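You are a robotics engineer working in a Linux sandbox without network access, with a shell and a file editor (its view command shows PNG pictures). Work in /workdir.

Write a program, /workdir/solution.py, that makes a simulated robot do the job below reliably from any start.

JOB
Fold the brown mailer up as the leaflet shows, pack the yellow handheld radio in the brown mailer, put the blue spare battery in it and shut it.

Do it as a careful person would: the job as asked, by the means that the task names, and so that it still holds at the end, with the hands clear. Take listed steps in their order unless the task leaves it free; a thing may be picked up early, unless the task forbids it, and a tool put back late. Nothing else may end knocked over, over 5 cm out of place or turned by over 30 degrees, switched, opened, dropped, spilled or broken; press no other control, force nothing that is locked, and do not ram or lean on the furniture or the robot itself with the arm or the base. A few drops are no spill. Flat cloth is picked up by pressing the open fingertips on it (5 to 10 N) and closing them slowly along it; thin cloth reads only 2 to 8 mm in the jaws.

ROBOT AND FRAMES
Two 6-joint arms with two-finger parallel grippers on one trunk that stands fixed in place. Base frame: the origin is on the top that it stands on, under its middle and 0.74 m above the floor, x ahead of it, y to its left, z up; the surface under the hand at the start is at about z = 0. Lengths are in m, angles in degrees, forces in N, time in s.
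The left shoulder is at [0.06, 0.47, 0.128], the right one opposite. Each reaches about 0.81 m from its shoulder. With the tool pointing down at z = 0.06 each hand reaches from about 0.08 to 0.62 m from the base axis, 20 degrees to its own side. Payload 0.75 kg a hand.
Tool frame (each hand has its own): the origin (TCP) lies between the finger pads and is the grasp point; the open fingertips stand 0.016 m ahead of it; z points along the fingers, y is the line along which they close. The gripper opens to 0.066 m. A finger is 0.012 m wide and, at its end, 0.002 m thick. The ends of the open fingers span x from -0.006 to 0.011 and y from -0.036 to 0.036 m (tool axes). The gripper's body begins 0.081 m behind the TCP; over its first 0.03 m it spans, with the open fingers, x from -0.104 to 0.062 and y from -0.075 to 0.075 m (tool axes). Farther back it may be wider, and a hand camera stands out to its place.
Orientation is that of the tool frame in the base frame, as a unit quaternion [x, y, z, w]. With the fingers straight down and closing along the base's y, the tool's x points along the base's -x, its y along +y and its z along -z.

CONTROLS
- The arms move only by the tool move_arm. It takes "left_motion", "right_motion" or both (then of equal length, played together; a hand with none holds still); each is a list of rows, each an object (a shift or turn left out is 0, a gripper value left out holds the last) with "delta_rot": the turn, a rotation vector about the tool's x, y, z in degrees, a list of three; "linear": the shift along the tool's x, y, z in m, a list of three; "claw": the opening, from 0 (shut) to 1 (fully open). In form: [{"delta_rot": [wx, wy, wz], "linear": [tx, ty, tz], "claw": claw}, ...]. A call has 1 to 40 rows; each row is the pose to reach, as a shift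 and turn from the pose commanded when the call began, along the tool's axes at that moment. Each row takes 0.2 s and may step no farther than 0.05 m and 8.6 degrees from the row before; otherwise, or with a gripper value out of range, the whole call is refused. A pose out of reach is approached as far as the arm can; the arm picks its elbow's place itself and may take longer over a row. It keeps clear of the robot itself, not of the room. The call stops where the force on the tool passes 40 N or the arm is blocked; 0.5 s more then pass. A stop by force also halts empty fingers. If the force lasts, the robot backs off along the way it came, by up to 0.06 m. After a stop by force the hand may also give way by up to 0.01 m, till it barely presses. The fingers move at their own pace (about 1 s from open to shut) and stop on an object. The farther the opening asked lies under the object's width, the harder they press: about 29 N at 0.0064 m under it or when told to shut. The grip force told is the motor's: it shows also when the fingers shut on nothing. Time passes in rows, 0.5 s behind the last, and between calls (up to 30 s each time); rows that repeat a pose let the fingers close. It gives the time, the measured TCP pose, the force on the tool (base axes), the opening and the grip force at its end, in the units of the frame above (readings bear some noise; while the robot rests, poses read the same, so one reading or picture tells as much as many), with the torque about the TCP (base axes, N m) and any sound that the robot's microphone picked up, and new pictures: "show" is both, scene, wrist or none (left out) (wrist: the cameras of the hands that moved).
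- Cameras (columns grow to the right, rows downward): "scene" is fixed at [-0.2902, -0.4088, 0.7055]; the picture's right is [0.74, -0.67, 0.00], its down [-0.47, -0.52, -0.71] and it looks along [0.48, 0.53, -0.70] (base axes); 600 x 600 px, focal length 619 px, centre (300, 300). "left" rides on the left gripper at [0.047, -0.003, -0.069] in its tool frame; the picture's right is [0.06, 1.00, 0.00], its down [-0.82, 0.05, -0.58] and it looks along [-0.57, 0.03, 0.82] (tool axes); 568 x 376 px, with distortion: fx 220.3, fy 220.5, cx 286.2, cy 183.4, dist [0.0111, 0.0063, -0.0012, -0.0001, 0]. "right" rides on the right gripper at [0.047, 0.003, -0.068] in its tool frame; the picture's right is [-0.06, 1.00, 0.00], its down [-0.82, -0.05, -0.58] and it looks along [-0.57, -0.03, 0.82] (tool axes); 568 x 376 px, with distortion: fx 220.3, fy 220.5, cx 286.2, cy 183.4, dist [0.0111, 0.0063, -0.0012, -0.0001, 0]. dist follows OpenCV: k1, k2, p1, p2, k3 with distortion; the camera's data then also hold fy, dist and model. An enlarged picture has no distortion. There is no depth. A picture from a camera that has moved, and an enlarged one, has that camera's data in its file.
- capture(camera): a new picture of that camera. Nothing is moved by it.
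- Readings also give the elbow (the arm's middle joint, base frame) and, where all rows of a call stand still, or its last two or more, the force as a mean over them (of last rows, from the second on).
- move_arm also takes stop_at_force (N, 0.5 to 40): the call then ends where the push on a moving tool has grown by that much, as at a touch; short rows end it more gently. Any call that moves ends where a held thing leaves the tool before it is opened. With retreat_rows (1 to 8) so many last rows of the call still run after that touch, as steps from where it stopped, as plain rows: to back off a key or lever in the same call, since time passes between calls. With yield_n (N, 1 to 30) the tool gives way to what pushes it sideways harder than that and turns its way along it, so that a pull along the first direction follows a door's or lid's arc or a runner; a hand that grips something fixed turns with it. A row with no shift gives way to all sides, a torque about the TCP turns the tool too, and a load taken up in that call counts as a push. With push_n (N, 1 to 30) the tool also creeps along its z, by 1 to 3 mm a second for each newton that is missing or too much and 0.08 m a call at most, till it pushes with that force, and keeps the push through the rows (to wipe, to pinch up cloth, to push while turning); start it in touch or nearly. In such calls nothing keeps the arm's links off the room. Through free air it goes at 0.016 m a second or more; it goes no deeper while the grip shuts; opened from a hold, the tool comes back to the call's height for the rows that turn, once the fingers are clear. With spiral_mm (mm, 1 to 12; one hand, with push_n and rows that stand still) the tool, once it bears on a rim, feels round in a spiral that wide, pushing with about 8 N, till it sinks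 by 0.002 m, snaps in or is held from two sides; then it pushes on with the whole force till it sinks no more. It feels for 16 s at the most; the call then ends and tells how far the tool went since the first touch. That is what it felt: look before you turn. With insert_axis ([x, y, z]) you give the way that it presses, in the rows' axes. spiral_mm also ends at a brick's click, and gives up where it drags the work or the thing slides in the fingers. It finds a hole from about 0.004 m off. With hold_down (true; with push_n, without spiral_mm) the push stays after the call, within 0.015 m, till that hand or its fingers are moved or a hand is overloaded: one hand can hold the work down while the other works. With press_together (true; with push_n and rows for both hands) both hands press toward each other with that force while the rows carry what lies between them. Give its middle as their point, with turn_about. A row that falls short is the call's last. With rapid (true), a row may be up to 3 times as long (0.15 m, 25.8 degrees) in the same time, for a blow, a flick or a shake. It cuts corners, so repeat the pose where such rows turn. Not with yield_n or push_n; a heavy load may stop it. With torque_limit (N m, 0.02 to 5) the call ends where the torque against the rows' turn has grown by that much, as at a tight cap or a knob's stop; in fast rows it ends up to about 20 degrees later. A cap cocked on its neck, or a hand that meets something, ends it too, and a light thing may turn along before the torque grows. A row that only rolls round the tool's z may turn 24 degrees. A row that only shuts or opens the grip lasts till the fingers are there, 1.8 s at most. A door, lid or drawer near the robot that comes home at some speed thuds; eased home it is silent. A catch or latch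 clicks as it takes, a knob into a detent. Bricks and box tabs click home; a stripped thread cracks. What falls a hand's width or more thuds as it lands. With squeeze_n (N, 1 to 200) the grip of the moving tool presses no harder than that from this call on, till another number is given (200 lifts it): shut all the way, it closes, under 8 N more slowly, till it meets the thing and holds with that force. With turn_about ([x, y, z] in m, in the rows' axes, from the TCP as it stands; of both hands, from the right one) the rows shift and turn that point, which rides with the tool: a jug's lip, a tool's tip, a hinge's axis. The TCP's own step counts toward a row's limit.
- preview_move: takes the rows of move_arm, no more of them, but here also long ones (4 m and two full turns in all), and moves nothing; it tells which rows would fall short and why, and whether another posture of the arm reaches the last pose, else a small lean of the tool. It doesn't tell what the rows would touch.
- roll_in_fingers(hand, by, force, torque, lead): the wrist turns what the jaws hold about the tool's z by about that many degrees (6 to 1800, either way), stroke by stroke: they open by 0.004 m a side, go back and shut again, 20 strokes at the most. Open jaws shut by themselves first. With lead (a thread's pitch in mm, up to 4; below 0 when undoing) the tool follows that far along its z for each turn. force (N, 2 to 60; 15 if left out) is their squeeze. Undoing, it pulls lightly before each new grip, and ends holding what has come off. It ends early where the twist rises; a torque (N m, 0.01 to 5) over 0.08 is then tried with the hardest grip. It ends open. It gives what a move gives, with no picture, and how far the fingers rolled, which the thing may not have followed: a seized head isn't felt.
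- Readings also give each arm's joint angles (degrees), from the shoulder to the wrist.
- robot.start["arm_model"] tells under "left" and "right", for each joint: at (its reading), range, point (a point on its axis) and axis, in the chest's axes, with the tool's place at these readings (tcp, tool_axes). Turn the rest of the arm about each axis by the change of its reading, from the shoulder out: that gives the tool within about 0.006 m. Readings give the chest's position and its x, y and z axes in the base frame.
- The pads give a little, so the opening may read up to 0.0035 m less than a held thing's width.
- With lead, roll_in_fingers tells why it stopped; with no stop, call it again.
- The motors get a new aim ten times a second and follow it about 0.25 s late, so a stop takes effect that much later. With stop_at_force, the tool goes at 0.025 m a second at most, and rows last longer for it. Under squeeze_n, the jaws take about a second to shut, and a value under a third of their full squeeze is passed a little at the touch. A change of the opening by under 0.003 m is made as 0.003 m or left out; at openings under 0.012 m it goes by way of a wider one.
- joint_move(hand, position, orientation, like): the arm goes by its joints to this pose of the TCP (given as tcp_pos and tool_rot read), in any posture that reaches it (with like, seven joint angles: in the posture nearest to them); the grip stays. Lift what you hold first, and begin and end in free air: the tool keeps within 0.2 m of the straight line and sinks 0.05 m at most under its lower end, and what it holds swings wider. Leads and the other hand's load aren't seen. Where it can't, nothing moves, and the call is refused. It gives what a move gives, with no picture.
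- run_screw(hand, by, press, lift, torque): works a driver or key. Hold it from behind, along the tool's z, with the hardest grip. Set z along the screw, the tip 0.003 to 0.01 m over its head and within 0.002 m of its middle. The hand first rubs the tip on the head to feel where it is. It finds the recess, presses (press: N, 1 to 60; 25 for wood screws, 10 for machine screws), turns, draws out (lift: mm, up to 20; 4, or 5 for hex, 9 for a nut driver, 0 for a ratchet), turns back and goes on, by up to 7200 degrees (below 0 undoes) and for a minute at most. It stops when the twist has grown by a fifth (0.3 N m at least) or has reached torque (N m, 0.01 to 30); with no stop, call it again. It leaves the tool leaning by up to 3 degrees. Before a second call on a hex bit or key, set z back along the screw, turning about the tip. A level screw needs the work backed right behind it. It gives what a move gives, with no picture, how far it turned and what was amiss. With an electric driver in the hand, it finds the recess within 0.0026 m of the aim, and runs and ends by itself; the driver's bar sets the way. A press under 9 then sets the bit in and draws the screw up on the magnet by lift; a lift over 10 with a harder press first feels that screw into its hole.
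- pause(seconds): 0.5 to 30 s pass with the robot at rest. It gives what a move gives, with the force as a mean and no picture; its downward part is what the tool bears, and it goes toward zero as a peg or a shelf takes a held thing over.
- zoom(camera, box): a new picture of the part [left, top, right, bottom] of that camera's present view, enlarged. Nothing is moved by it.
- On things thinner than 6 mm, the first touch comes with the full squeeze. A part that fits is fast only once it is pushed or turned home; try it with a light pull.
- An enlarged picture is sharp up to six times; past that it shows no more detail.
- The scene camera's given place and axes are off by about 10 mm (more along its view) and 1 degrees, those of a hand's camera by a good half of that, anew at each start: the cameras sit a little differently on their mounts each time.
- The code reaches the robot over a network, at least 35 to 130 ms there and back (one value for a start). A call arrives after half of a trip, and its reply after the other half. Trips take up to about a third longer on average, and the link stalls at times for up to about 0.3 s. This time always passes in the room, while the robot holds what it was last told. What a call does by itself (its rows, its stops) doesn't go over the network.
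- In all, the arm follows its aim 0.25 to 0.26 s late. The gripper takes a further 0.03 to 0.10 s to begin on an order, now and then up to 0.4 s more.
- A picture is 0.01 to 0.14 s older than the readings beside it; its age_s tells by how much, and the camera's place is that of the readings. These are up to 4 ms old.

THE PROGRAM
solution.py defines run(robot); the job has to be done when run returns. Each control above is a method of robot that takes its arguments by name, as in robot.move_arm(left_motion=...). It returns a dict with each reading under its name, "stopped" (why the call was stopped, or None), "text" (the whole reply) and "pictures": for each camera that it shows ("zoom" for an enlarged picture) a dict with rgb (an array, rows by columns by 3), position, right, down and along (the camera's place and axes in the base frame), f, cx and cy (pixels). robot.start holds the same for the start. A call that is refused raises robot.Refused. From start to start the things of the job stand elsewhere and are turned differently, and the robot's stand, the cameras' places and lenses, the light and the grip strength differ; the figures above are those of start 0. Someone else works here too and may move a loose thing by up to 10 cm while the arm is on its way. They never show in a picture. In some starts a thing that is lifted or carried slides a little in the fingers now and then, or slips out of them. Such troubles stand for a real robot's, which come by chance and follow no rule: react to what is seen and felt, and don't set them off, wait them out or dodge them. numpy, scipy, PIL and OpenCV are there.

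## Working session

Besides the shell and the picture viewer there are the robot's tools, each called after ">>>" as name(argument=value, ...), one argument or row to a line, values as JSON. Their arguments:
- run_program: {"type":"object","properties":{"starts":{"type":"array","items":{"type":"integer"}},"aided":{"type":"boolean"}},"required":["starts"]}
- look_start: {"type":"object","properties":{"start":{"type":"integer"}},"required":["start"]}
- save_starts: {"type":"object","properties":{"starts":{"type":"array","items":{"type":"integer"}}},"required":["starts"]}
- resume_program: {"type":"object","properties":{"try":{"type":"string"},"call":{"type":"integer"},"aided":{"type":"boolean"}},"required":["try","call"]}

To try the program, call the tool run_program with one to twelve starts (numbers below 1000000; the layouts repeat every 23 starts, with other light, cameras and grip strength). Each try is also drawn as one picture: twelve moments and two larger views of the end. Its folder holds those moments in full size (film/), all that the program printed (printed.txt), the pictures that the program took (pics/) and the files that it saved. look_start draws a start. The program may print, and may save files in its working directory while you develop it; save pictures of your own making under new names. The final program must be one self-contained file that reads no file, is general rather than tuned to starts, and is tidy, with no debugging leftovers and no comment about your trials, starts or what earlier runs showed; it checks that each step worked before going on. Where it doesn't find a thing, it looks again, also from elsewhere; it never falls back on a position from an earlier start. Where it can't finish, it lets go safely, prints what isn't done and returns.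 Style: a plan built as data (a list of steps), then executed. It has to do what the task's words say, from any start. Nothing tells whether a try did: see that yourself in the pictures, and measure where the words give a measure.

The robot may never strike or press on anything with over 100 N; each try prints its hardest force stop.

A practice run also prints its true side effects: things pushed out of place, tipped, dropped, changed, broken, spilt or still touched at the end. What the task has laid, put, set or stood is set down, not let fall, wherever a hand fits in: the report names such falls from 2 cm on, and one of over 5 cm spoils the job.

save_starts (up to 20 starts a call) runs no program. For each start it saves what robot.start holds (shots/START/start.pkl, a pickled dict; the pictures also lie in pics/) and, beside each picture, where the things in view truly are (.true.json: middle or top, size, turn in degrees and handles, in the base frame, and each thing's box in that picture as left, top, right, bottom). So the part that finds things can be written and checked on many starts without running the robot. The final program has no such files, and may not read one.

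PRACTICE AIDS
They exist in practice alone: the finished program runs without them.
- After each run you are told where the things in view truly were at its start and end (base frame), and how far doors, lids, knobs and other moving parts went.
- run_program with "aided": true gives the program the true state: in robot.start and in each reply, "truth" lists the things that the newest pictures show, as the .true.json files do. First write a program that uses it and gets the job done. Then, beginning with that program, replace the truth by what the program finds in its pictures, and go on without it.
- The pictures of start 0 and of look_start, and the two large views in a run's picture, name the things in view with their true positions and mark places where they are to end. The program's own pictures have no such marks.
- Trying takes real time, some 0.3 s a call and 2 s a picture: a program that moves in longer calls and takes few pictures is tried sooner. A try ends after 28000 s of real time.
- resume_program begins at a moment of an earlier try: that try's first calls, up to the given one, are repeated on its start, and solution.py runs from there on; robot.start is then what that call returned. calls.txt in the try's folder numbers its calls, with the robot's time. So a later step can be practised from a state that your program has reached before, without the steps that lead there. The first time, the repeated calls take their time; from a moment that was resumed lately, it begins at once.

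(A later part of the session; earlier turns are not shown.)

```bash
cd /workdir && ls -la . src dev && cat src/10_core.py
```

```text
.:
total 92
drwxr-xr-x  9 agent agent  4096 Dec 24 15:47 .
drwxr-xr-x 22 root  root   4096 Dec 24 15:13 ..
drwxr-xr-x  2 agent agent  4096 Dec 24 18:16 dev
drwxr-xr-x  2 agent agent  4096 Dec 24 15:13 pics
drwxr-xr-x 32 agent agent  4096 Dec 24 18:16 runs
drwxr-xr-x 28 agent agent  4096 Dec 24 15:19 shots
-rw-r--r--  1 agent agent 55466 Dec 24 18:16 solution.py
drwxr-xr-x  2 agent agent  4096 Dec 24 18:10 src
drwxr-xr-x  3 agent agent  4096 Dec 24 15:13 start0
drwxr-xr-x  2 agent agent  4096 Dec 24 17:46 tmp

dev:
total 148
drwxr-xr-x 2 agent agent 4096 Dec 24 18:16 .
drwxr-xr-x 9 agent agent 4096 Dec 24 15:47 ..
-rw-r--r-- 1 agent agent  929 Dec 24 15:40 a1.py
-rw-r--r-- 1 agent agent 2463 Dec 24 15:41 a2.py
-rw-r--r-- 1 agent agent 1717 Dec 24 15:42 a3.py
-rw-r--r-- 1 agent agent 1545 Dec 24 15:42 a4.py
-rwxr-xr-x 1 agent agent  587 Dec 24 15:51 build.py
-rw-r--r-- 1 agent agent 3300 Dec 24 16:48 devtools.py
-rw-r--r-- 1 agent agent 5155 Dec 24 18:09 dry.py
-rw-r--r-- 1 agent agent  843 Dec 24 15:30 e1.py
-rw-r--r-- 1 agent agent  153 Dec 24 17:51 e10.py
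-rw-r--r-- 1 agent agent 1944 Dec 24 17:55 e11.py
-rw-r--r-- 1 agent agent 1095 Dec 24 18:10 e12.py
-rw-r--r-- 1 agent agent  761 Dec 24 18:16 e13.py
-rw-r--r-- 1 agent agent 1729 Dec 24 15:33 e2.py
-rw-r--r-- 1 agent agent  677 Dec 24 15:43 e3.py
-rw-r--r-- 1 agent agent  775 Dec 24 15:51 e4.py
-rw-r--r-- 1 agent agent  914 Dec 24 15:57 e5.py
-rw-r--r-- 1 agent agent 1447 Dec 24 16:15 e6.py
-rw-r--r-- 1 agent agent  933 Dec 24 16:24 e7.py
-rw-r--r-- 1 agent agent  315 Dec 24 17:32 e8.py
-rw-r--r-- 1 agent agent  392 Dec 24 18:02 e9.py
-rw-r--r-- 1 agent agent 1547 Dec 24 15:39 kin.py
-rw-r--r-- 1 agent agent 4162 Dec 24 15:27 lib0.py
-rwxr-xr-x 1 agent agent   44 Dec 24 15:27 mk.sh
-rw-r--r-- 1 agent agent 1054 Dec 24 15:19 montage.py
-rw-r--r-- 1 agent agent  705 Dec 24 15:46 plot.py
-rw-r--r-- 1 agent agent  185 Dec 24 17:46 probe.py
-rw-r--r-- 1 agent agent  778 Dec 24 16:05 reach.py
-rw-r--r-- 1 agent agent 1506 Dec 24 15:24 rect.py
-rw-r--r-- 1 agent agent  742 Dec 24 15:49 t_find.py
-rw-r--r-- 1 agent agent  595 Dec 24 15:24 tile.py
-rw-r--r-- 1 agent agent  694 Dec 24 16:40 top.py
-rw-r--r-- 1 agent agent 5172 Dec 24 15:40 vis0.py

src:
total 68
drwxr-xr-x 2 agent agent  4096 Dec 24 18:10 .
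drwxr-xr-x 9 agent agent  4096 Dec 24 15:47 ..
-rw-r--r-- 1 agent agent 14018 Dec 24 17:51 10_core.py
-rw-r--r-- 1 agent agent  5606 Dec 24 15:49 20_mailer.py
-rw-r--r-- 1 agent agent  8657 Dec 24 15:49 30_vision.py
-rw-r--r-- 1 agent agent  4655 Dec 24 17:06 40_cell.py
-rw-r--r-- 1 agent agent 15351 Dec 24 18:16 50_fold.py
import re

import cv2
import numpy as np
from scipy.ndimage import map_coordinates
from scipy.spatial.transform import Rotation

HANDS = ("left", "right")
SIDE = {"left": 1, "right": -1}
OTHER = {"left": "right", "right": "left"}
OPENING = 66.0
TIP = 16.0
EX, EY, EZ = np.eye(3)


class Failed(Exception):
    """A step did not have its effect."""


# ---------------------------------------------------------------- geometry

def vec(*values):
    return np.array(values, float)


def unit(v):
    v = np.asarray(v, float)
    return v / np.linalg.norm(v)


def sin(degrees):
    return np.sin(np.radians(degrees))


def cos(degrees):
    return np.cos(np.radians(degrees))


def spin(rotvec):
    """Rotation matrix of a rotation vector in degrees."""
    return cv2.Rodrigues(np.radians(np.asarray(rotvec, float)))[0]


def turn_of(matrix):
    """Rotation vector of a rotation matrix, in degrees."""
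    return Rotation.from_matrix(matrix).as_rotvec(degrees=True)


def heading(azimuth):
    return vec(cos(azimuth), sin(azimuth), 0)


def axes(along, closing):
    """Tool axes with the fingers along one direction and closing along the other."""
    z = unit(along)
    y = unit(closing - z * (z @ closing))
    return np.c_[np.cross(y, z), y, z]


# ---------------------------------------------------------------- arms

class Arm:
    """Kinematics of one arm, its calibration and a model of its soft joints."""

    JOINTS = [0, 1, 3, 4, 5, 6]
    FRICTION = vec(0.20, 0.42, 0.42, 0.14, 0.06, 0.20)   # degrees of dead band, each way
    SOFTNESS = vec(0.85, 0.275, 0.27, 1.0, 0.34, 5.6)    # degrees per N m
    SAG = vec(0.0, 0.145, 0.16, 1.0, 0.3, 1.0)           # degrees per N m of own weight
    MASSES = (0.8, 0.32, 0.41, 0.12, 0.7)

    def __init__(self, name, start):
        model = start["arm_model"][name]
        chest = np.array(start["chest position"])
        pick = lambda key: np.array(model[key], float)[self.JOINTS]
        self.name = name
        self.home, self.limits = pick("at"), pick("range")
        self.points = 1e3 * (pick("point") + chest)
        self.hinges = np.array([unit(a) for a in pick("axis")])
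        self.tcp = 1e3 * (np.array(model["tcp"]) + chest)
        self.frame = Rotation.from_matrix(np.array(model["tool_axes"]).T).as_matrix()
        self.zero = np.zeros(6)         # true joint angles minus read ones
        self.mount = np.zeros(6)        # shift and turn of the camera on its mount
        self.lean = np.zeros(6)         # side of the dead band that each joint was last sent to
        self.trim = np.zeros(6)         # correction learnt while settling
        self.q = self.home.copy()
        self.read(start)
        self.aim = self.q - self.sag(self.q)
        self.goal = Way(*self.pose(), claw=self.width / OPENING)
        self.goal_q = self.q.copy()

    def chain(self, q):
        """TCP, tool axes, joint points and joint axes at these joint angles."""
        turn, shift, points, hinges = np.eye(3), np.zeros(3), [], []
        for point, hinge, angle in zip(self.points, self.hinges, q - self.home):
            points.append(turn @ point + shift)
            hinges.append(turn @ hinge)
            step = spin(hinge * angle)
            shift = shift + turn @ (point - step @ point)
            turn = turn @ step
        return turn @ self.tcp + shift, turn @ self.frame, np.array(points), np.array(hinges)

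    def solve(self, p, R, q):
        """Joint angles for a pose, searched from q, and how far they miss it."""
        q = q.copy()
        for _ in range(40):
            p0, R0, points, hinges = self.chain(q)
            error = np.r_[p - p0, 3 * turn_of(R @ R0.T)]
            if np.abs(error).max() < 0.01:
                break
            J = np.vstack([np.radians(np.cross(hinges, p0 - points)).T, 3 * hinges.T])
            step = np.linalg.solve(J.T @ J + 1e-3 * np.eye(6), J.T @ error)
            q = np.clip(q + step * min(1, 20 / np.abs(step).max()), *self.limits.T)
        return q, np.linalg.norm(error)

    def sag(self, q):
        p, R, points, hinges = self.chain(q)
        centres = [0.3 * points[1] + 0.7 * points[2], *(points[2:5] + points[3:6]) / 2, p - R @ vec(10, 0, 115)]
        torque = np.zeros(6)
        for joint, (mass, centre) in enumerate(zip(self.MASSES, centres), 2):
            torque[:joint] -= 9.81e-3 * mass * np.cross(hinges[:joint], centre - points[:joint])[:, 2]
        return self.SAG * torque

    def give(self, q, force, at):
        """How much farther the joints must be aimed to press with this force at a point of the tool."""
        p, R, points, hinges = self.chain(q)
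        return self.SOFTNESS * 1e-3 * (np.cross(hinges, p + R @ at - points) @ force)

    def read(self, reply):
        get = lambda key: np.array(reply[f"{self.name}_{key}"], float)
        p, R = 1e3 * get("tcp_pos"), Rotation.from_quat(get("tool_rot")).as_matrix()
        self.q = self.solve(p, R, get("joint angles")[self.JOINTS])[0]
        self.width = 1e3 * float(get("gripper_width"))
        self.force = get("mean force" if f"{self.name}_mean force" in reply else "contact_force")

    def halt(self):
        """Take note that a stop has left the arm commanded to about where it is."""
        self.aim, self.goal_q = self.q - self.sag(self.q), self.q.copy()
        self.goal = Way(*self.pose(), claw=self.goal.claw)

    def pose(self):
        return self.chain(self.q + self.zero)[:2]

    def point(self, at):
        p, R = self.pose()
        return p + R @ at

    def anchor(self):
        """Let the present way point follow a new calibration."""
        self.goal.p, self.goal.R = self.chain(self.goal_q + self.zero)[:2]

    def posture(self, way, near=None):
        """Joint readings at a way point: with the elbow up and the wrist bent down, or near the given ones."""
        if near is None:
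            wrist, side = way.p - 220 * way.R[:, 2] - self.points[0], SIDE[self.name]
            waist = -side * np.degrees(np.arctan2(wrist[1], wrist[0]))
            yaw = side * (np.degrees(np.arctan2(way.R[1, 1], way.R[0, 1])) - 90)
            near = vec(waist, 10, 100, 0, 70, (waist + yaw + 180) % 360 - 180)
        q, miss = self.solve(way.p, way.R, near + self.zero)
        if miss > 2:
            raise Failed(f"the {self.name} hand cannot reach {way.p.round()}")
        return q - self.zero

    def aim_for(self, way, q):
        """Joint aims that bring the joints to q and the tool to press as the way point says."""
        self.lean = np.clip(self.lean + (q - self.goal_q) / 0.15, -1, 1)
        self.goal, self.goal_q = way, q
        return q - self.sag(q) + self.FRICTION * self.lean + self.give(q, way.force, way.at) + self.trim


class Way:
    """A way point: true TCP, tool axes, opening, and the force to exert at a point of the tool."""

    def __init__(self, p, R, claw=None, force=(0, 0, 0), at=(0, 0, TIP)):
        self.p, self.R, self.claw = np.array(p, float), R, claw
        self.force, self.at = np.array(force, float), np.array(at, float)

    def but(self, shift=(0, 0, 0), claw=None, force=None):
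        return Way(self.p + shift, self.R, self.claw if claw is None else claw,
                   self.force if force is None else force, self.at)

    def back(self, distance):
        """The same, drawn back along the fingers and pressing on nothing."""
        return self.but(-distance * self.R[:, 2], force=(0, 0, 0))

    def towards(self, other, share):
        mix = lambda a, b: a + (b - a) * share
        R = self.R @ spin(share * turn_of(self.R.T @ other.R))
        at = mix(self.at, other.at)
        p = mix(self.p + self.R @ self.at, other.p + other.R @ other.at) - R @ at
        return Way(p, R, mix(self.claw, other.claw), mix(self.force, other.force), at)

    def rows_to(self, other, step):
        turn = np.linalg.norm(turn_of(self.R.T @ other.R))
        return max(np.linalg.norm(other.p - self.p) / step, turn / min(7, 0.6 * step),
                   abs(other.claw - self.claw) / 0.16, np.linalg.norm(other.force - self.force) / (1 + step), 1)


class Rig:
    """The robot, moved in true coordinates (mm)."""

    def __init__(self, robot):
        self.robot = robot
        self.arms = {hand: Arm(hand, robot.start) for hand in HANDS}

    def call(self, control, **arguments):
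        reply = getattr(self.robot, control)(**arguments)
        if "left_tcp_pos" in reply:
            for arm in self.arms.values():
                arm.read(reply)
        return reply

    def command(self, hand, aim):
        """Go by the joints; this also tells exactly what the arm is commanded to."""
        arm = self.arms[hand]
        arm.aim, (p, R) = aim, arm.chain(aim)[:2]
        self.call("joint_move", hand=hand, position=(p / 1e3).tolist(), like=np.insert(aim, 2, 0).tolist(),
                  orientation=Rotation.from_matrix(R).as_quat().tolist())

    def jump(self, hand, way):
        arm = self.arms[hand]
        arm.trim = np.zeros(6)
        self.command(hand, arm.aim_for(way.but(claw=arm.goal.claw), arm.posture(way)))

    def move(self, paths, speed=100, rest=0, **options):
        """Follow lists of way points, one list for each hand that moves, side by side. Speed is in mm/s."""
        aims = {hand: [] for hand in paths}
        for hand in paths:
            self.arms[hand].anchor()
        for index in range(max(map(len, paths.values()))):
            legs = {}
            for hand, path in paths.items():
                begin, end = self.arms[hand].goal, path[min(index, len(path) - 1)]
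                legs[hand] = begin, end.but(claw=begin.claw if end.claw is None else None)
            count = int(np.ceil(max(a.rows_to(b, 0.2 * speed) for a, b in legs.values()) - 1e-6))
            for hand, (begin, end) in legs.items():
                arm = self.arms[hand]
                for row in range(1, count + 1):
                    way = begin.towards(end, row / count)
                    aims[hand].append((arm.aim_for(way, arm.posture(way, arm.goal_q)), way.claw))
        self.play({hand: rows + rows[-1:] * rest for hand, rows in aims.items()}, **options)

    def swing(self, paths, rest=0):
        """Go briskly through way points in free air, joint by joint."""
        aims = {}
        for hand, path in paths.items():
            arm, aims[hand] = self.arms[hand], []
            arm.trim = np.zeros(6)
            for way in path:
                way = way.but(claw=arm.goal.claw if way.claw is None else None)
                begin, end = arm.goal_q, arm.posture(way)
                poses = [arm.chain(q)[:2] for q in np.linspace(begin, end, 9)]
                count = max(np.abs(end - begin).max() / 14, *(
                    8 * max(np.linalg.norm(p1 - p0) / 55, np.linalg.norm(turn_of(R0.T @ R1)) / 16)
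                    for (p0, R0), (p1, R1) in zip(poses, poses[1:])))
                for q in np.linspace(begin, end, int(count) + 2)[1:]:
                    aims[hand].append((arm.aim_for(way, q), way.claw))
        count = max(map(len, aims.values())) + rest
        self.play({hand: rows + rows[-1:] * (count - len(rows)) for hand, rows in aims.items()}, rapid=True)

    def paced(self, aims, scale):
        """The same rows, with more put in where a step would be too long."""
        last, rows = {hand: self.arms[hand].aim for hand in aims}, {hand: [] for hand in aims}
        for step in zip(*aims.values()):
            size = 0
            for hand, (aim, _) in zip(aims, step):
                (p0, R0), (p1, R1) = (self.arms[hand].chain(q)[:2] for q in (last[hand], aim))
                size = max(size, np.linalg.norm(p1 - p0) / 46, np.linalg.norm(turn_of(R0.T @ R1)) / 8)
            for hand, (aim, claw) in zip(aims, step):
                rows[hand] += [(q, claw) for q in np.linspace(last[hand], aim, int(size / scale) + 2)[1:]]
                last[hand] = aim
        return rows

    def play(self, aims, holding=False, **options):
        """Send rows of joint aims. Card that only passes between the fingers may leave them; what is held may not."""
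        aims = self.paced(aims, 3 if options.get("rapid") else 1)
        while any(aims.values()):
            motions = {}
            for hand, rows in aims.items():
                arm = self.arms[hand]
                p0, R0 = arm.chain(arm.aim)[:2]
                motions[hand + "_motion"] = motion = []
                for arm.aim, claw in rows[:40]:
                    p, R = arm.chain(arm.aim)[:2]
                    motion.append({"linear": (R0.T @ (p - p0) / 1e3).tolist(),
                                   "delta_rot": turn_of(R0.T @ R).tolist(), "claw": float(np.clip(claw, 0, 1))})
            stopped, done = self.call("move_arm", **motions, **options)["stopped"], 40
            if stopped and (holding or "left the tool" not in stopped):
                for hand in aims:
                    self.arms[hand].halt()
                raise Failed(f"a move was stopped: {stopped}")
            if stopped:
                row = re.search(r"row (\d+)", stopped)
                done = int(row.group(1)) if row else 1
                for hand, rows in aims.items():
                    self.command(hand, rows[done - 1][0])
            aims = {hand: rows[done:] for hand, rows in aims.items()}

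    def settle(self, hands, within=1.2, tries=2):
        """Trim the aims of hands in free air until they stand at their way points."""
        for _ in range(tries):
            aims = {}
            for hand in hands:
                arm = self.arms[hand]
                if np.linalg.norm(arm.point(arm.goal.at) - arm.goal.p - arm.goal.R @ arm.goal.at) < within:
                    continue
                error = arm.goal_q - arm.q
                lean = np.clip(arm.lean + error / 0.15, -1, 1)
                step = 0.8 * error + arm.FRICTION * (lean - arm.lean)
                arm.lean, arm.trim = lean, arm.trim + 0.8 * error
                aims[hand] = [(arm.aim + step, arm.goal.claw)] * 2
            if aims:
                self.play(aims)
```

```bash
cd /workdir && cat src/20_mailer.py src/40_cell.py
```

```text
# ---------------------------------------------------------------- the mailer
# Its own frame: u from the front wall to the lid, v to the left, z up from the table (mm).

CARD = 3.0
HALF_U, HALF_V, WALL = 54.0, 90.9, 65.0
EAR_V, WING_V, LID, SPINE, INNER = 87.4, 79.6, 104.5, 6.6, 62.4
SLOTS = [[(a, s * 81.7), (b, s * 81.7), (b, s * 86.2), (a, s * 86.2)]
         for s in (1, -1) for a, b in ((16.8, 39.6), (-39.6, -16.8))]


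def die_cut():
    """Each panel of the flat blank: parent, a point of its crease, the way it lies from there, outline."""
    across = lambda half: half + [(u, -v) for u, v in half[::-1]]
    along = lambda half: half + [(-u, v) for u, v in half[::-1]]
    panels = {
        "floor": (None, None, None, across([(-54, 90.9), (54, 90.9)])),
        "front": ("floor", (-54, 0), (-1, 0), across([(-54, 87.4), (-118.8, 87.4), (-118.8, 11), (-113.3, 9.6),
                                                      (-109.3, 5.6), (-107.8, 0.1)])),
        "back": ("floor", (54, 0), (1, 0), across([(54, 87.4), (119, 87.4)])),
        "lid": ("back", (119, 0), (1, 0), across([(119, 79.6), (223.5, 79.6)])),
        "tuck": ("lid", (223.5, 0), (1, 0), across([(223.5, 75.4), (261.5, 75.4), (269.2, 73.9), (275.6, 69.5),
                                                    (280, 63.1), (281.5, 55.4)])),
    }
    ear = [(57, 87.4), (57, 133), (60.9, 137), (100.9, 137), (114.9, 112.3), (116.7, 87.4)]
    for hand, s in SIDE.items():
        for name, parent, v, outline in (
                ("front ear", "front", 87.4, [(-u, v) for u, v in ear]),
                ("back ear", "back", 87.4, ear),
                ("wing", "lid", 79.6, [(121.8, 79.6), (123, 89.4), (126.2, 98), (133.1, 108.4), (141.3, 116.8),
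                                       (152.7, 126.3), (165.4, 135.4), (196.9, 135.4), (216.8, 79.6)]),
                ("outer", "floor", 90.9, along([(54, 90.9), (55.2, 96.7), (55.2, 155.9)])),
                ("spine", f"{hand} outer", 155.9, along([(51.2, 155.9), (51, 162.5)])),
                ("inner", f"{hand} spine", 162.5, along([(51, 162.5), (48.4, 224.9), (38.6, 224.9), (36.8, 228),
                                                         (19.5, 228), (18, 224.9)]))):
            panels[f"{hand} {name}"] = (parent, (0, s * v), (0, s), [(u, s * v) for u, v in outline])
    return panels


PANELS = die_cut()
NAMES = list(PANELS)


def inside(points, outline):
    """Which of these plane points lie within a polygon."""
    a = np.asarray(outline, float)
    b = np.roll(a, -1, 0)
    x, y = points[:, :1], points[:, 1:2]
    crossing = a[:, 0] + (y - a[:, 1]) * (b[:, 0] - a[:, 0]) / (b[:, 1] - a[:, 1] + 1e-12)
    return (((a[:, 1] > y) != (b[:, 1] > y)) & (x < crossing)).sum(1) % 2 == 1


def edge_samples(step=3.5):
    """Points along the panels' edges, with their outward directions and their panels."""
    points, normals, owners = [], [], []
    for index, outline, sense in [(i, p[3], 1) for i, p in enumerate(PANELS.values())] + [(0, s, -1) for s in SLOTS]:
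        corners = np.array(outline, float)
        sense *= np.sign(cv2.contourArea(corners.astype(np.float32), True))
        for a, b in zip(corners, np.roll(corners, -1, 0)):
            length = np.linalg.norm(b - a)
            count = int(length / step) if length > 5 else 0
            for k in range(count):
                points.append(a + (b - a) * (k + 0.5) / count)
                normals.append(sense * vec(b[1] - a[1], a[0] - b[0]) / length)
                owners.append(index)
    flat = lambda rows, z: np.c_[rows, np.full(len(rows), z)]
    return flat(points, CARD / 2), flat(normals, 0), np.array(owners)


EDGE_POINTS, EDGE_NORMALS, EDGE_OWNERS = edge_samples()


class Mailer:
    """Where the mailer lies (x, y, turn) and how far each crease is folded."""

    def __init__(self):
        self.place = np.zeros(3)
        self.folds = np.zeros(len(NAMES))

    def __getitem__(self, name):
        return self.folds[NAMES.index(name)]

    def __setitem__(self, name, angle):
        self.folds[NAMES.index(name)] = angle

    @property
    def R(self):
        return spin(self.place[2] * EZ)

    def at(self, u, v, z):
        return vec(*self.place[:2], 0) + self.R @ vec(u, v, z)

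    def local(self, point):
        return self.R.T @ (point - self.at(0, 0, 0))

    def frames(self):
        """For each panel the turn and the shift that take it from the flat blank to where it is."""
        turns, shifts = [self.R], [self.at(0, 0, 0)]
        for (parent, point, way, _), angle in zip(list(PANELS.values())[1:], self.folds[1:]):
            fold, pivot = spin(angle * vec(way[1], -way[0], 0)), vec(*point, CARD / 2)
            index = NAMES.index(parent)
            shifts.append(shifts[index] + turns[index] @ (pivot - fold @ pivot))
            turns.append(turns[index] @ fold)
        return np.array(turns), np.array(shifts)

    def range_along(self, eye, rays):
        """At which multiple of each ray from the eye the card is first met."""
        nearest = np.full(len(rays), np.inf)
        for name, turn, shift in zip(NAMES, *self.frames()):
            origin, way = turn.T @ (eye - shift), rays @ turn
            share = (np.copysign(CARD / 2, origin[2] - CARD / 2) + CARD / 2 - origin[2]) / (way[:, 2] + 1e-12)
            spots = origin[:2] + share[:, None] * way[:, :2]
            hit = (share > 0) & inside(spots, PANELS[name][3])
            for slot in SLOTS if name == "floor" else ():
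                hit &= ~inside(spots, slot)
            nearest = np.where(hit, np.minimum(nearest, share), nearest)
        return nearest


# ---------------------------------------------------------------- the work cell

class Cell:
    """The rig, what is known of the mailer, and the ways of looking at it."""

    ZERO_SPREAD = (1.5, 0.6, 0.6, 3.5, 2.0, 4.0)
    MOUNT_SPREAD = (6, 6, 8, 0.5, 0.5, 0.5)

    def __init__(self, robot):
        self.rig = Rig(robot)
        self.arms = self.rig.arms
        self.mailer = Mailer()
        self.scene_mount = np.zeros(6)

    def view(self, camera, box=None):
        if box is None:
            picture = self.rig.call("capture", camera=camera)["pictures"][camera]
        else:
            picture = self.rig.call("zoom", camera=camera, box=[int(x) for x in box])["pictures"]["zoom"]
        return View(picture, self.arms.get(camera), self.scene_mount)

    def aside(self, hand):
        return Way(vec(270, 380 * SIDE[hand], 220), axes(-EZ, EY))

    def gaze(self, hand, target, distance, lean, pitch, yaw):
        """A way point from which the hand's camera sees the target above the fingers."""
        R = spin(yaw * EZ) @ spin(-SIDE[hand] * lean * EX) @ spin(pitch * EY) @ axes(-EZ, EY)
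        return Way(target - R @ (vec(47, 0, -69) + distance * vec(-sin(20), 0, cos(20))), R, claw=1)

    def calibrate(self):
        """Find the blank, then both arms' joint zeros and the cameras' mounts from views of it."""
        rig, mailer = self.rig, self.mailer
        for hand, arm in self.arms.items():
            rig.jump(hand, self.aside(hand))
        scene = self.view("scene")
        mailer.place[:] = search_blank([scene], range(-180, 180, 4))
        scene_unknowns = loose(self.scene_mount, (7, 7, 12, 0.7, 0.7, 0.7))
        fit([scene], mailer, loose(mailer.place, (30, 30, 5)) + scene_unknowns, (10, 8, 5, 3))
        place, everything, all_views = mailer.place.copy(), [], []
        for hand, arm in self.arms.items():
            unknowns = loose(arm.zero, self.ZERO_SPREAD) + loose(arm.mount, self.MOUNT_SPREAD)
            views = []
            for dx, dy, distance, lean, pitch, yaw in ((0, 0, 330, 20, 10, 0), (0, 30, 260, 10, -15, -50),
                                                       (30, 30, 250, 35, 15, 45), (-40, 110, 190, 0, -10, 30),
                                                       (40, 100, 190, 30, 20, -30), (-40, 60, 190, 30, -20, 0)):
                target = vec(place[0] + 70 + dx, place[1] + SIDE[hand] * dy, 0)
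                rig.move({hand: [self.gaze(hand, target, distance, lean, pitch, SIDE[hand] * yaw)]}, speed=150, rest=2)
                views.append(self.view(hand))
                if len(views) == 1:
                    mailer.place[:] = search_blank(views, place[2] + np.arange(-12, 13, 3))
                fit(views, mailer, loose(mailer.place, (12, 12, 1.5)) + unknowns,
                    (30, 30, 20, 12, 8, 4) if len(views) < 4 else (15, 8, 4), np.r_[place, np.zeros(12)])
            rig.move({hand: [self.aside(hand)]}, speed=150)
            everything += unknowns
            all_views += views
            place = mailer.place.copy() if hand == "left" else place
        edges, spread = fit(all_views + [scene], mailer, loose(mailer.place, (20, 20, 3)) + everything + scene_unknowns,
                            (25, 15, 8, 5, 3, 3), np.r_[place, np.zeros(30)])
        print("calib", mailer.place, [(int(e.agreeing().sum()), e.expected) for e in edges], spread)
        for arm in self.arms.values():
            print(arm.zero, arm.mount)

    def tip(self, spot, azimuth, tilt=0.0, slant=0.0, camera=-1, claw=0.0, finger=0, force=(0, 0, 0)):
        """A way point, in the mailer's frame, for the tip of one finger or for the middle between both.

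        The fingers close along the azimuth; finger 1 is the one on that side, finger -1 the other. The wrist tilts
        toward the azimuth and slants to the left of it, and the camera is to its left (1) or right (-1).
        """
        R = self.mailer.R @ spin(azimuth * EZ) @ spin(tilt * EY) @ spin(-slant * EX) @ axes(-EZ, camera * EX)
        at = vec(0, camera * finger * (OPENING / 2 * claw + 1), TIP)
        return Way(self.mailer.at(*spot) - R @ at, R, claw, self.mailer.R @ np.asarray(force, float), at)

    def locate(self, cameras, panels=(), slack=5):
        """Measure the mailer's place and the folds of these panels."""
        views = [self.view(camera) for camera in cameras]
        unknowns = loose(self.mailer.place, (slack, slack, slack / 2.5))
        unknowns += [(self.mailer.folds, index, 10 if name in panels else 1) for index, name in enumerate(NAMES) if index]
        edges, spread = fit(views, self.mailer, unknowns, (20, 12, 8, 4, 3))
        return edges, spread
```

```bash
cd /workdir && cat src/50_fold.py
```

```text
# ---------------------------------------------------------------- folding

class Hinge:
    """A crease along the table: a point of it, and the azimuth in which its panel lies when flat."""

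    def __init__(self, u, v, azimuth):
        self.point, self.azimuth, self.out = vec(u, v, CARD / 2), azimuth, heading(azimuth)

    def turned(self, angle, vector):
        return spin(angle * np.cross(self.out, EZ)) @ vector

    def at(self, angle, radius, off=0.0):
        """The point at this radius, and this far off the panel's middle on its outer side."""
        return self.point + self.turned(angle, radius * self.out - off * EZ)

    def push(self, angle, force):
        return self.turned(angle, force * EZ)


class Folder(Cell):
    """The moves that make a box of the blank."""

    def approach(self, ways, clear=70):
        """Bring hands from free air to just short of these way points."""
        self.rig.swing({hand: [way.back(clear), way.back(12)] for hand, way in ways.items()})

    def leave(self, hands, clear=70):
        self.rig.move({hand: [self.arms[hand].goal.back(0), self.arms[hand].goal.back(clear)] for hand in hands}, speed=200)

    def retire(self, hands=HANDS):
        """Stand clear on the hands' own sides, looking at the mailer."""
        self.rig.swing({hand: [self.post(hand)] for hand in hands}, rest=1)

    def post(self, hand):
        side, turn = SIDE[hand], self.mailer.place[2]
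        spot = self.mailer.R.T @ vec(max(0, 210 - self.mailer.place[0]), side * 150, 170)
        return self.tip(spot, 180 - turn, 0, -side * 12, -side, claw=1)

    def drag(self, goal, u, v):
        """Slide the mailer to a place with a fingertip of each hand on it."""
        def grips():
            return {hand: self.tip((u, side * v, CARD + 0.5), 180 - self.mailer.place[2], 0, 10 - side * 12, -side, force=(0, 0, -6))
                    for hand, side in SIDE.items()}
        first = grips()
        self.approach(first)
        self.rig.move({hand: [way.back(0), way] for hand, way in first.items()}, speed=50)
        say(self, 'grip')
        begin, paths = self.mailer.place.copy(), {hand: [] for hand in HANDS}
        for share in np.linspace(0, 1, 5)[1:]:
            self.mailer.place[:] = begin + share * (goal - begin)
            for hand, way in grips().items():
                paths[hand].append(way)
        self.rig.move(paths, speed=70, rest=1)
        say(self, 'dragged')
        left, right = (self.arms[hand].point(first[hand].at) for hand in HANDS)
        self.mailer.place[2] = np.degrees(np.arctan2(*(left - right)[1::-1])) - 90
        self.mailer.place[:2] = ((left + right) / 2 - self.mailer.R @ vec(u, 0, 0))[:2]
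        self.leave(HANDS)

    def pinch_front(self, hand, angle, force=(0, 0, -10), slant=0, claw=0.0):
        """The fingers on both faces of the front wall, the wrist slanting to the hand's own side."""
        side = SIDE[hand]
        spot = Hinge(-HALF_U, self.hold_v, 180).at(angle, 24 + slant / 3)
        return self.tip(spot, 180, 90 - angle, -side * slant, -side, claw, 0, force)

    def crack(self, hand, hinge, radius, preload, angle, camera=-1, holder=None):
        """Lift a flat panel by the grip of a finger pad on its edge."""
        def edge(fold, out=0.0, force=(0, 0, 0)):
            return self.tip(hinge.at(fold, radius, 0.8) + (out + 1) * hinge.out, hinge.azimuth, 11, 0, camera, 1, 1, force)
        other = OTHER[hand]
        self.approach({hand: edge(0, 7), **({other: holder} if holder else {})})
        self.rig.settle([hand])
        holder = holder or self.arms[other].goal
        braced = holder.but(force=holder.force + self.mailer.R @ hinge.out * preload / 4)
        self.rig.move({hand: [edge(0, 6, (0, 0, -3)), edge(0, 0, -3 * hinge.out - 3 * EZ), edge(0, 0, -preload * hinge.out - 3 * EZ)],
                       other: [holder, holder, braced]}, speed=35, rest=1)
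        say(self, 'edge')
        self.rig.move({hand: [edge(fold, 0, hinge.turned(fold, 2 * EZ - preload * (1 - (fold / angle) ** 2 / 3) * hinge.out))
                              for fold in np.linspace(0, angle, 6)[1:]]}, speed=70)
        say(self, 'lifted', [hand]); self.view(hand); angles()
        return edge, holder

    def crack_front(self):
        self.hold_v = 25
        holder = self.tip((36, -5, CARD + 0.5), -35, 30, force=(0, 0, -18))
        edge, _ = self.crack("left", Hinge(-HALF_U, 22, 180), 64.8, 13, 38, holder=holder)
        self.rig.move({"left": [edge(38), edge(30, 22)], "right": [holder]}, speed=100)
        self.mailer["front"] = 8

    def raise_front(self):
        hinge = Hinge(-HALF_U, self.hold_v, 180)
        def finger(angle, radius, off=0.0, tilt=31, claw=1.0, force=0.0):
            return self.tip(hinge.at(angle, radius, off), 180, tilt, 0, -1, claw, 1, hinge.push(angle, force))
        path = [finger(12, 84), finger(1, 75), finger(1, 62)]
        path += [finger(angle, radius, 2.5, tilt, claw, 1.5) for angle, radius, tilt, claw in (
            (20, 55, 31, 1), (32, 52, 31, 0.9), (45, 50, 31, 0.75), (60, 48, 31, 0.6), (72, 36, 22, 0.45), (80, 24, 10, 0.3))]
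        self.rig.move({"left": path}, speed=70)
        self.mailer["front"] = 80
        self.rig.move({"left": [self.pinch_front("left", 80, (0, 0, 0))]}, rest=2)
        say(self, 'pinched'); self.view('left'); angles()
        self.leave(["right"])
        self.rig.swing({"right": [self.tip((260, -40, 80), 0, 11, claw=1, finger=1)]})
        self.mailer["front"] = 139
        self.rig.move({"left": [self.pinch_front("left", angle, (0, 0, -4)) for angle in (95, 110, 125, 139, 145)]}, rest=1)
        say(self, 'over', ['left']); self.view('left'); angles()
        self.rig.call("pause", seconds=4)
        self.mailer["front"] = 95
        self.rig.move({"left": [self.pinch_front("left", 95)]})

    def pinch_lid(self, hand, back, lid, force=(0, 0, 0), claw=0.0, tilt=None):
        """The fingers on both faces of the lid, reaching in over its corner; lid is its angle to the table."""
        side = SIDE[hand]
        spot = Hinge(HALF_U, side * 42, 0).at(back, WALL) + 62 * vec(cos(lid), 0, sin(lid))
        return self.tip(spot, 0, tilt or 90 - lid, side * 40, -1, claw, 0, force)

    def lift_lid(self):
        hinge, mailer = Hinge(HALF_U + WALL, -25, 0), self.mailer
        self.crack("right", hinge, 162.5, 9, 16)
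        def finger(angle, radius, force=0.0):
            return self.tip(hinge.at(angle, radius, 1), 0, 11, -angle / 5, -1, 1, 1, hinge.turned(angle, (-force, 0, force / 3)))
        mailer["lid"], mailer["front"] = 80, 105
        self.rig.move({"right": [finger(angle, 161, force) for angle, force in ((30, 6), (45, 5), (60, 4), (75, 3), (90, 3))],
                       "left": [self.pinch_front("left", angle) for angle in (118, 118, 115, 110, 100)]}, speed=120)
        say(self, 'up'); self.view('scene'); angles()
        mailer["lid"] = 36
        self.rig.move({"right": [finger(70, 168), finger(50, 185), finger(40, 200)]}, speed=150)

    def press_floor(self):
        way = self.tip((38, 40, CARD + 0.5), 180, 14, force=(0, 0, -16))
        self.rig.move({"left": [way.back(85).but(claw=0.1), way.back(8), way.back(0), way]}, speed=130)

    def take_lid(self, hand, least=0):
        """Pinch the lid over its corner."""
        mailer = self.mailer
        self.rig.swing({hand: [self.pinch_lid(hand, mailer["back"], max(45, mailer["back"] + mailer["lid"]), claw=1).back(115)]}, rest=1)
        look(self, 'lid', ['back', 'lid', 'tuck'], (hand, 'scene'), 2)
        back, lid = mailer["back"], mailer["lid"] + mailer["back"]
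        way = self.pinch_lid(hand, back, lid, claw=1, tilt=min(45, 90 - lid))
        mailer["lid"] = max(lid, 50) - back
        self.rig.move({hand: [way.back(100), way.but(claw=0.7), self.pinch_lid(hand, back, max(lid, 50))]}, speed=120, rest=2)
        say(self, 'pinched', [hand]); angles()

    def steer_back(self, hand, steps, front=None, **options):
        """Move the back wall by the pinched lid through steps of wall angle, lid angle, push on the wall, and weight."""
        hinge, mailer = Hinge(HALF_U, 0, 0), self.mailer
        forces = [hinge.push(back, push) - weight * hinge.turned(back, EX) for back, _, push, weight in steps]
        paths = {hand: [self.pinch_lid(hand, back, lid, force) for (back, lid, _, _), force in zip(steps, forces)]}
        if front:
            mailer["front"] = front
            paths[OTHER[hand]] = [self.pinch_front(OTHER[hand], front, (-force[0] / 2, 0, -10), 20) for force in forces]
        mailer["back"], mailer["lid"] = steps[-1][0], steps[-1][1] - steps[-1][0]
        self.rig.move(paths, speed=70, **options)
        say(self, 'steered'); self.view('scene'); angles()

    def break_back(self):
        self.steer_back("right", ((12, 52, 6, -2), (35, 56, 6, -2), (58, 60, 6, -1), (80, 62, 6, 0)), rest=1)
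        self.steer_back("right", ((62, 60, 2, 0), (48, 56, 0, 2)))
        self.leave(["left"], 90)

    def raise_back(self):
        self.steer_back("right", ((65, 62, 3, 2), (85, 68, 6, 2), (105, 74, 7, 2), (122, 77, 7, 2), (138, 78, 7, 2)), 78, rest=1)
        self.rig.call("pause", seconds=5)
        self.steer_back("right", ((120, 72, 4, 2), (100, 62, 2, 1), (74, 52, 0, 0)), 85)
        self.let_go("right", 0.4, 100)

    def slide(self, hands, goal):
        """Slide the mailer to a place with the hands that hold it."""
        mailer, paths = self.mailer, {hand: [] for hand in hands}
        begin, origin, turned = mailer.place.copy(), mailer.at(0, 0, 0), mailer.R
        for share, bearing in ((0, 0), (0.25, 0), (0.5, 0), (0.75, 0), (1, 0), (1, 1)):
            mailer.place[:] = begin + share * (goal - begin)
            turn = mailer.R @ turned.T
            for hand in hands:
                way = self.arms[hand].goal
                paths[hand].append(Way(mailer.at(0, 0, 0) + turn @ (way.p - origin), turn @ way.R, way.claw,
                                       bearing * turn @ way.force, way.at))
        self.rig.move(paths, speed=90)

    def let_go(self, hand, claw=0.35, clear=75):
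        way = self.arms[hand].goal.back(0)
        self.rig.move({hand: [way, way.but(claw=claw), way.but(claw=claw), way.back(clear).but(claw=claw)]}, speed=150)

    def take_front(self, hand):
        """Pinch the front wall from above and hold it nearly upright."""
        self.hold_v, angle = 50 * SIDE[hand], self.mailer["front"]
        way = self.pinch_front(hand, angle, (0, 0, 0), 20, 0.45)
        self.rig.swing({hand: [way.back(100), way.back(55)]})
        self.mailer["front"] = 87
        self.rig.move({hand: [way, way.but(claw=0), way.but(claw=0), self.pinch_front(hand, 87, slant=20)]}, rest=1)
        say(self, 'front', [hand])

    def fold_ear(self, hand, wall):
        """Sweep the front or back ear on this hand's side in, well past square."""
        side, end, name = SIDE[hand], 1 if wall == "back" else -1, f"{hand} {wall} ear"
        hinge = Hinge(end * HALF_U, side * EAR_V, 90 - 90 * end)
        inward = hinge.push(self.mailer[wall], 1)
        def finger(angle, force=0.0, spare=0):
            way, normal = side * cos(angle) * EY + sin(angle) * inward, side * sin(angle) * EY - cos(angle) * inward
            off = np.interp(angle, (0, 90, 160), (12, 6, 15)) + spare
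            spot = hinge.at(self.mailer[wall], 22) + np.interp(angle, (0, 60), (42, 39)) * way + off * normal
            yaw = 135 - 45 * end
            return self.tip(spot, side * (90 + yaw), 24 * cos(yaw), -side * 24 * sin(yaw), -side, force=-force * normal)
        self.approach({hand: finger(0, spare=10)})
        self.mailer[name] = 160
        self.rig.move({hand: [finger(0, spare=10)] + [finger(angle, 2) for angle in np.linspace(8, 160, 8)[:3]]}, speed=70)
        say(self, name, [hand]); self.view(hand); angles()
        self.rig.move({hand: [finger(angle, 2) for angle in np.linspace(8, 160, 8)[3:]]}, speed=70, rest=1)
        say(self, name); self.view(hand); angles()
        self.rig.call("pause", seconds=4)
        self.mailer[name] = 92
        self.rig.move({hand: [finger(angle) for angle in (135, 110, 80)] + [finger(80).back(80)]}, speed=120)

    def side_spot(self, side, outer, inner, radius, off, u=0.0):
        """A point by the inner side wall, which stands at the angle inner to the table, the outer one at outer."""
        hinge = Hinge(u, side * HALF_V, side * 90)
        along = WALL * hinge.turned(outer, hinge.out) + SPINE * hinge.turned((outer + inner) / 2, hinge.out)
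        return along + hinge.at(inner, radius, off), hinge

    def lift_side(self, hand):
        side, mailer = SIDE[hand], self.mailer
        def finger(outer, inner, force=0.0, out=0.0):
            spot, hinge = self.side_spot(side, outer, inner, INNER + out, 1)
            return self.tip(spot, side * 90, 11, 0, -side, 1, 1, hinge.turned(inner, force * (EZ / 3 - hinge.out)))
        self.crack(hand, Hinge(0, side * HALF_V, side * 90), WALL + SPINE + INNER, 8, 16, -side)
        mailer[f"{hand} outer"], mailer[f"{hand} spine"], mailer[f"{hand} inner"] = 62, 15, 15
        self.rig.move({hand: [finger(*step) for step in ((25, 37, 6), (37, 55, 5), (49, 73, 4), (62, 92, 3))]}, speed=110, rest=1)
        say(self, 'up'); self.view(hand); angles()
        mailer[f"{hand} outer"], mailer[f"{hand} spine"], mailer[f"{hand} inner"] = 27, 2, 2
        self.rig.move({hand: [finger(50, 66, 0, 8), finger(38, 45, 0, 25), finger(35, 38, 0, 45)]}, speed=150)

    def roll(self, hand, steps, **options):
        """Push the inner side wall through steps of outer and inner angle, radius, tilt, gap behind the wall, and force."""
        side, mailer = SIDE[hand], self.mailer
        def finger(outer, inner, radius, tilt, gap, force):
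            gape = max(0, 110 - tilt - inner)
            spot, hinge = self.side_spot(side, outer, inner, INNER - (INNER - radius) * cos(gape), 2.5 + (INNER - radius) * sin(gape))
            width = 0 if gap is None else (HALF_V + 1.5 + gap - side * spot[1]) / cos(tilt) - 1
            return self.tip(spot, side * 90, tilt, 0, -side, width / OPENING, -1, hinge.push(inner, force))
        path = [finger(*step) for step in steps]
        if steps[0][0] < 45:
            out = mailer.R @ (side * EY)
            self.rig.move({hand: [path[0].back(0).but(35 * out + 30 * EZ), path[0].back(0).but(22 * out)]}, speed=150)
        outer, inner = steps[-1][:2]
        mailer[f"{hand} outer"], mailer[f"{hand} spine"], mailer[f"{hand} inner"] = outer, (inner - outer) / 2, (inner - outer) / 2
        self.rig.move({hand: path}, speed=70, **options)
        say(self, f'roll {inner}', [hand]); self.view(hand); angles()

    def roll_side(self, hand):
        self.roll(hand, ((27, 30, 36, 22, None, 1.5), (45, 55, 36, 25, None, 1.5), (62, 80, 36, 28, None, 1.5),
                         (78, 110, 34, 30, None, 1.5), (90, 130, 33, 30, None, 1.5), (90, 150, 33, 30, 8, 2),
                         (90, 165, 33, 30, 6, 3), (90, 180, 33, 30, 4, 4), (90, 200, 35, 25, 3, 4), (90, 215, 38, 20, 2, 4)))

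    def lock_side(self, hand):
        self.roll(hand, ((90, 230, 41, 14, 2, 3), (90, 245, 43, 8, 2, 2)))
        self.roll(hand, ((90, 258, 44, 3, 1, 1.5), (90, 270, 45, 0, 0, 0)))
        self.rig.move({hand: [self.arms[hand].goal.but(claw=0)]}, rest=3)
        say(self, 'shut'); self.view(hand); angles()
```

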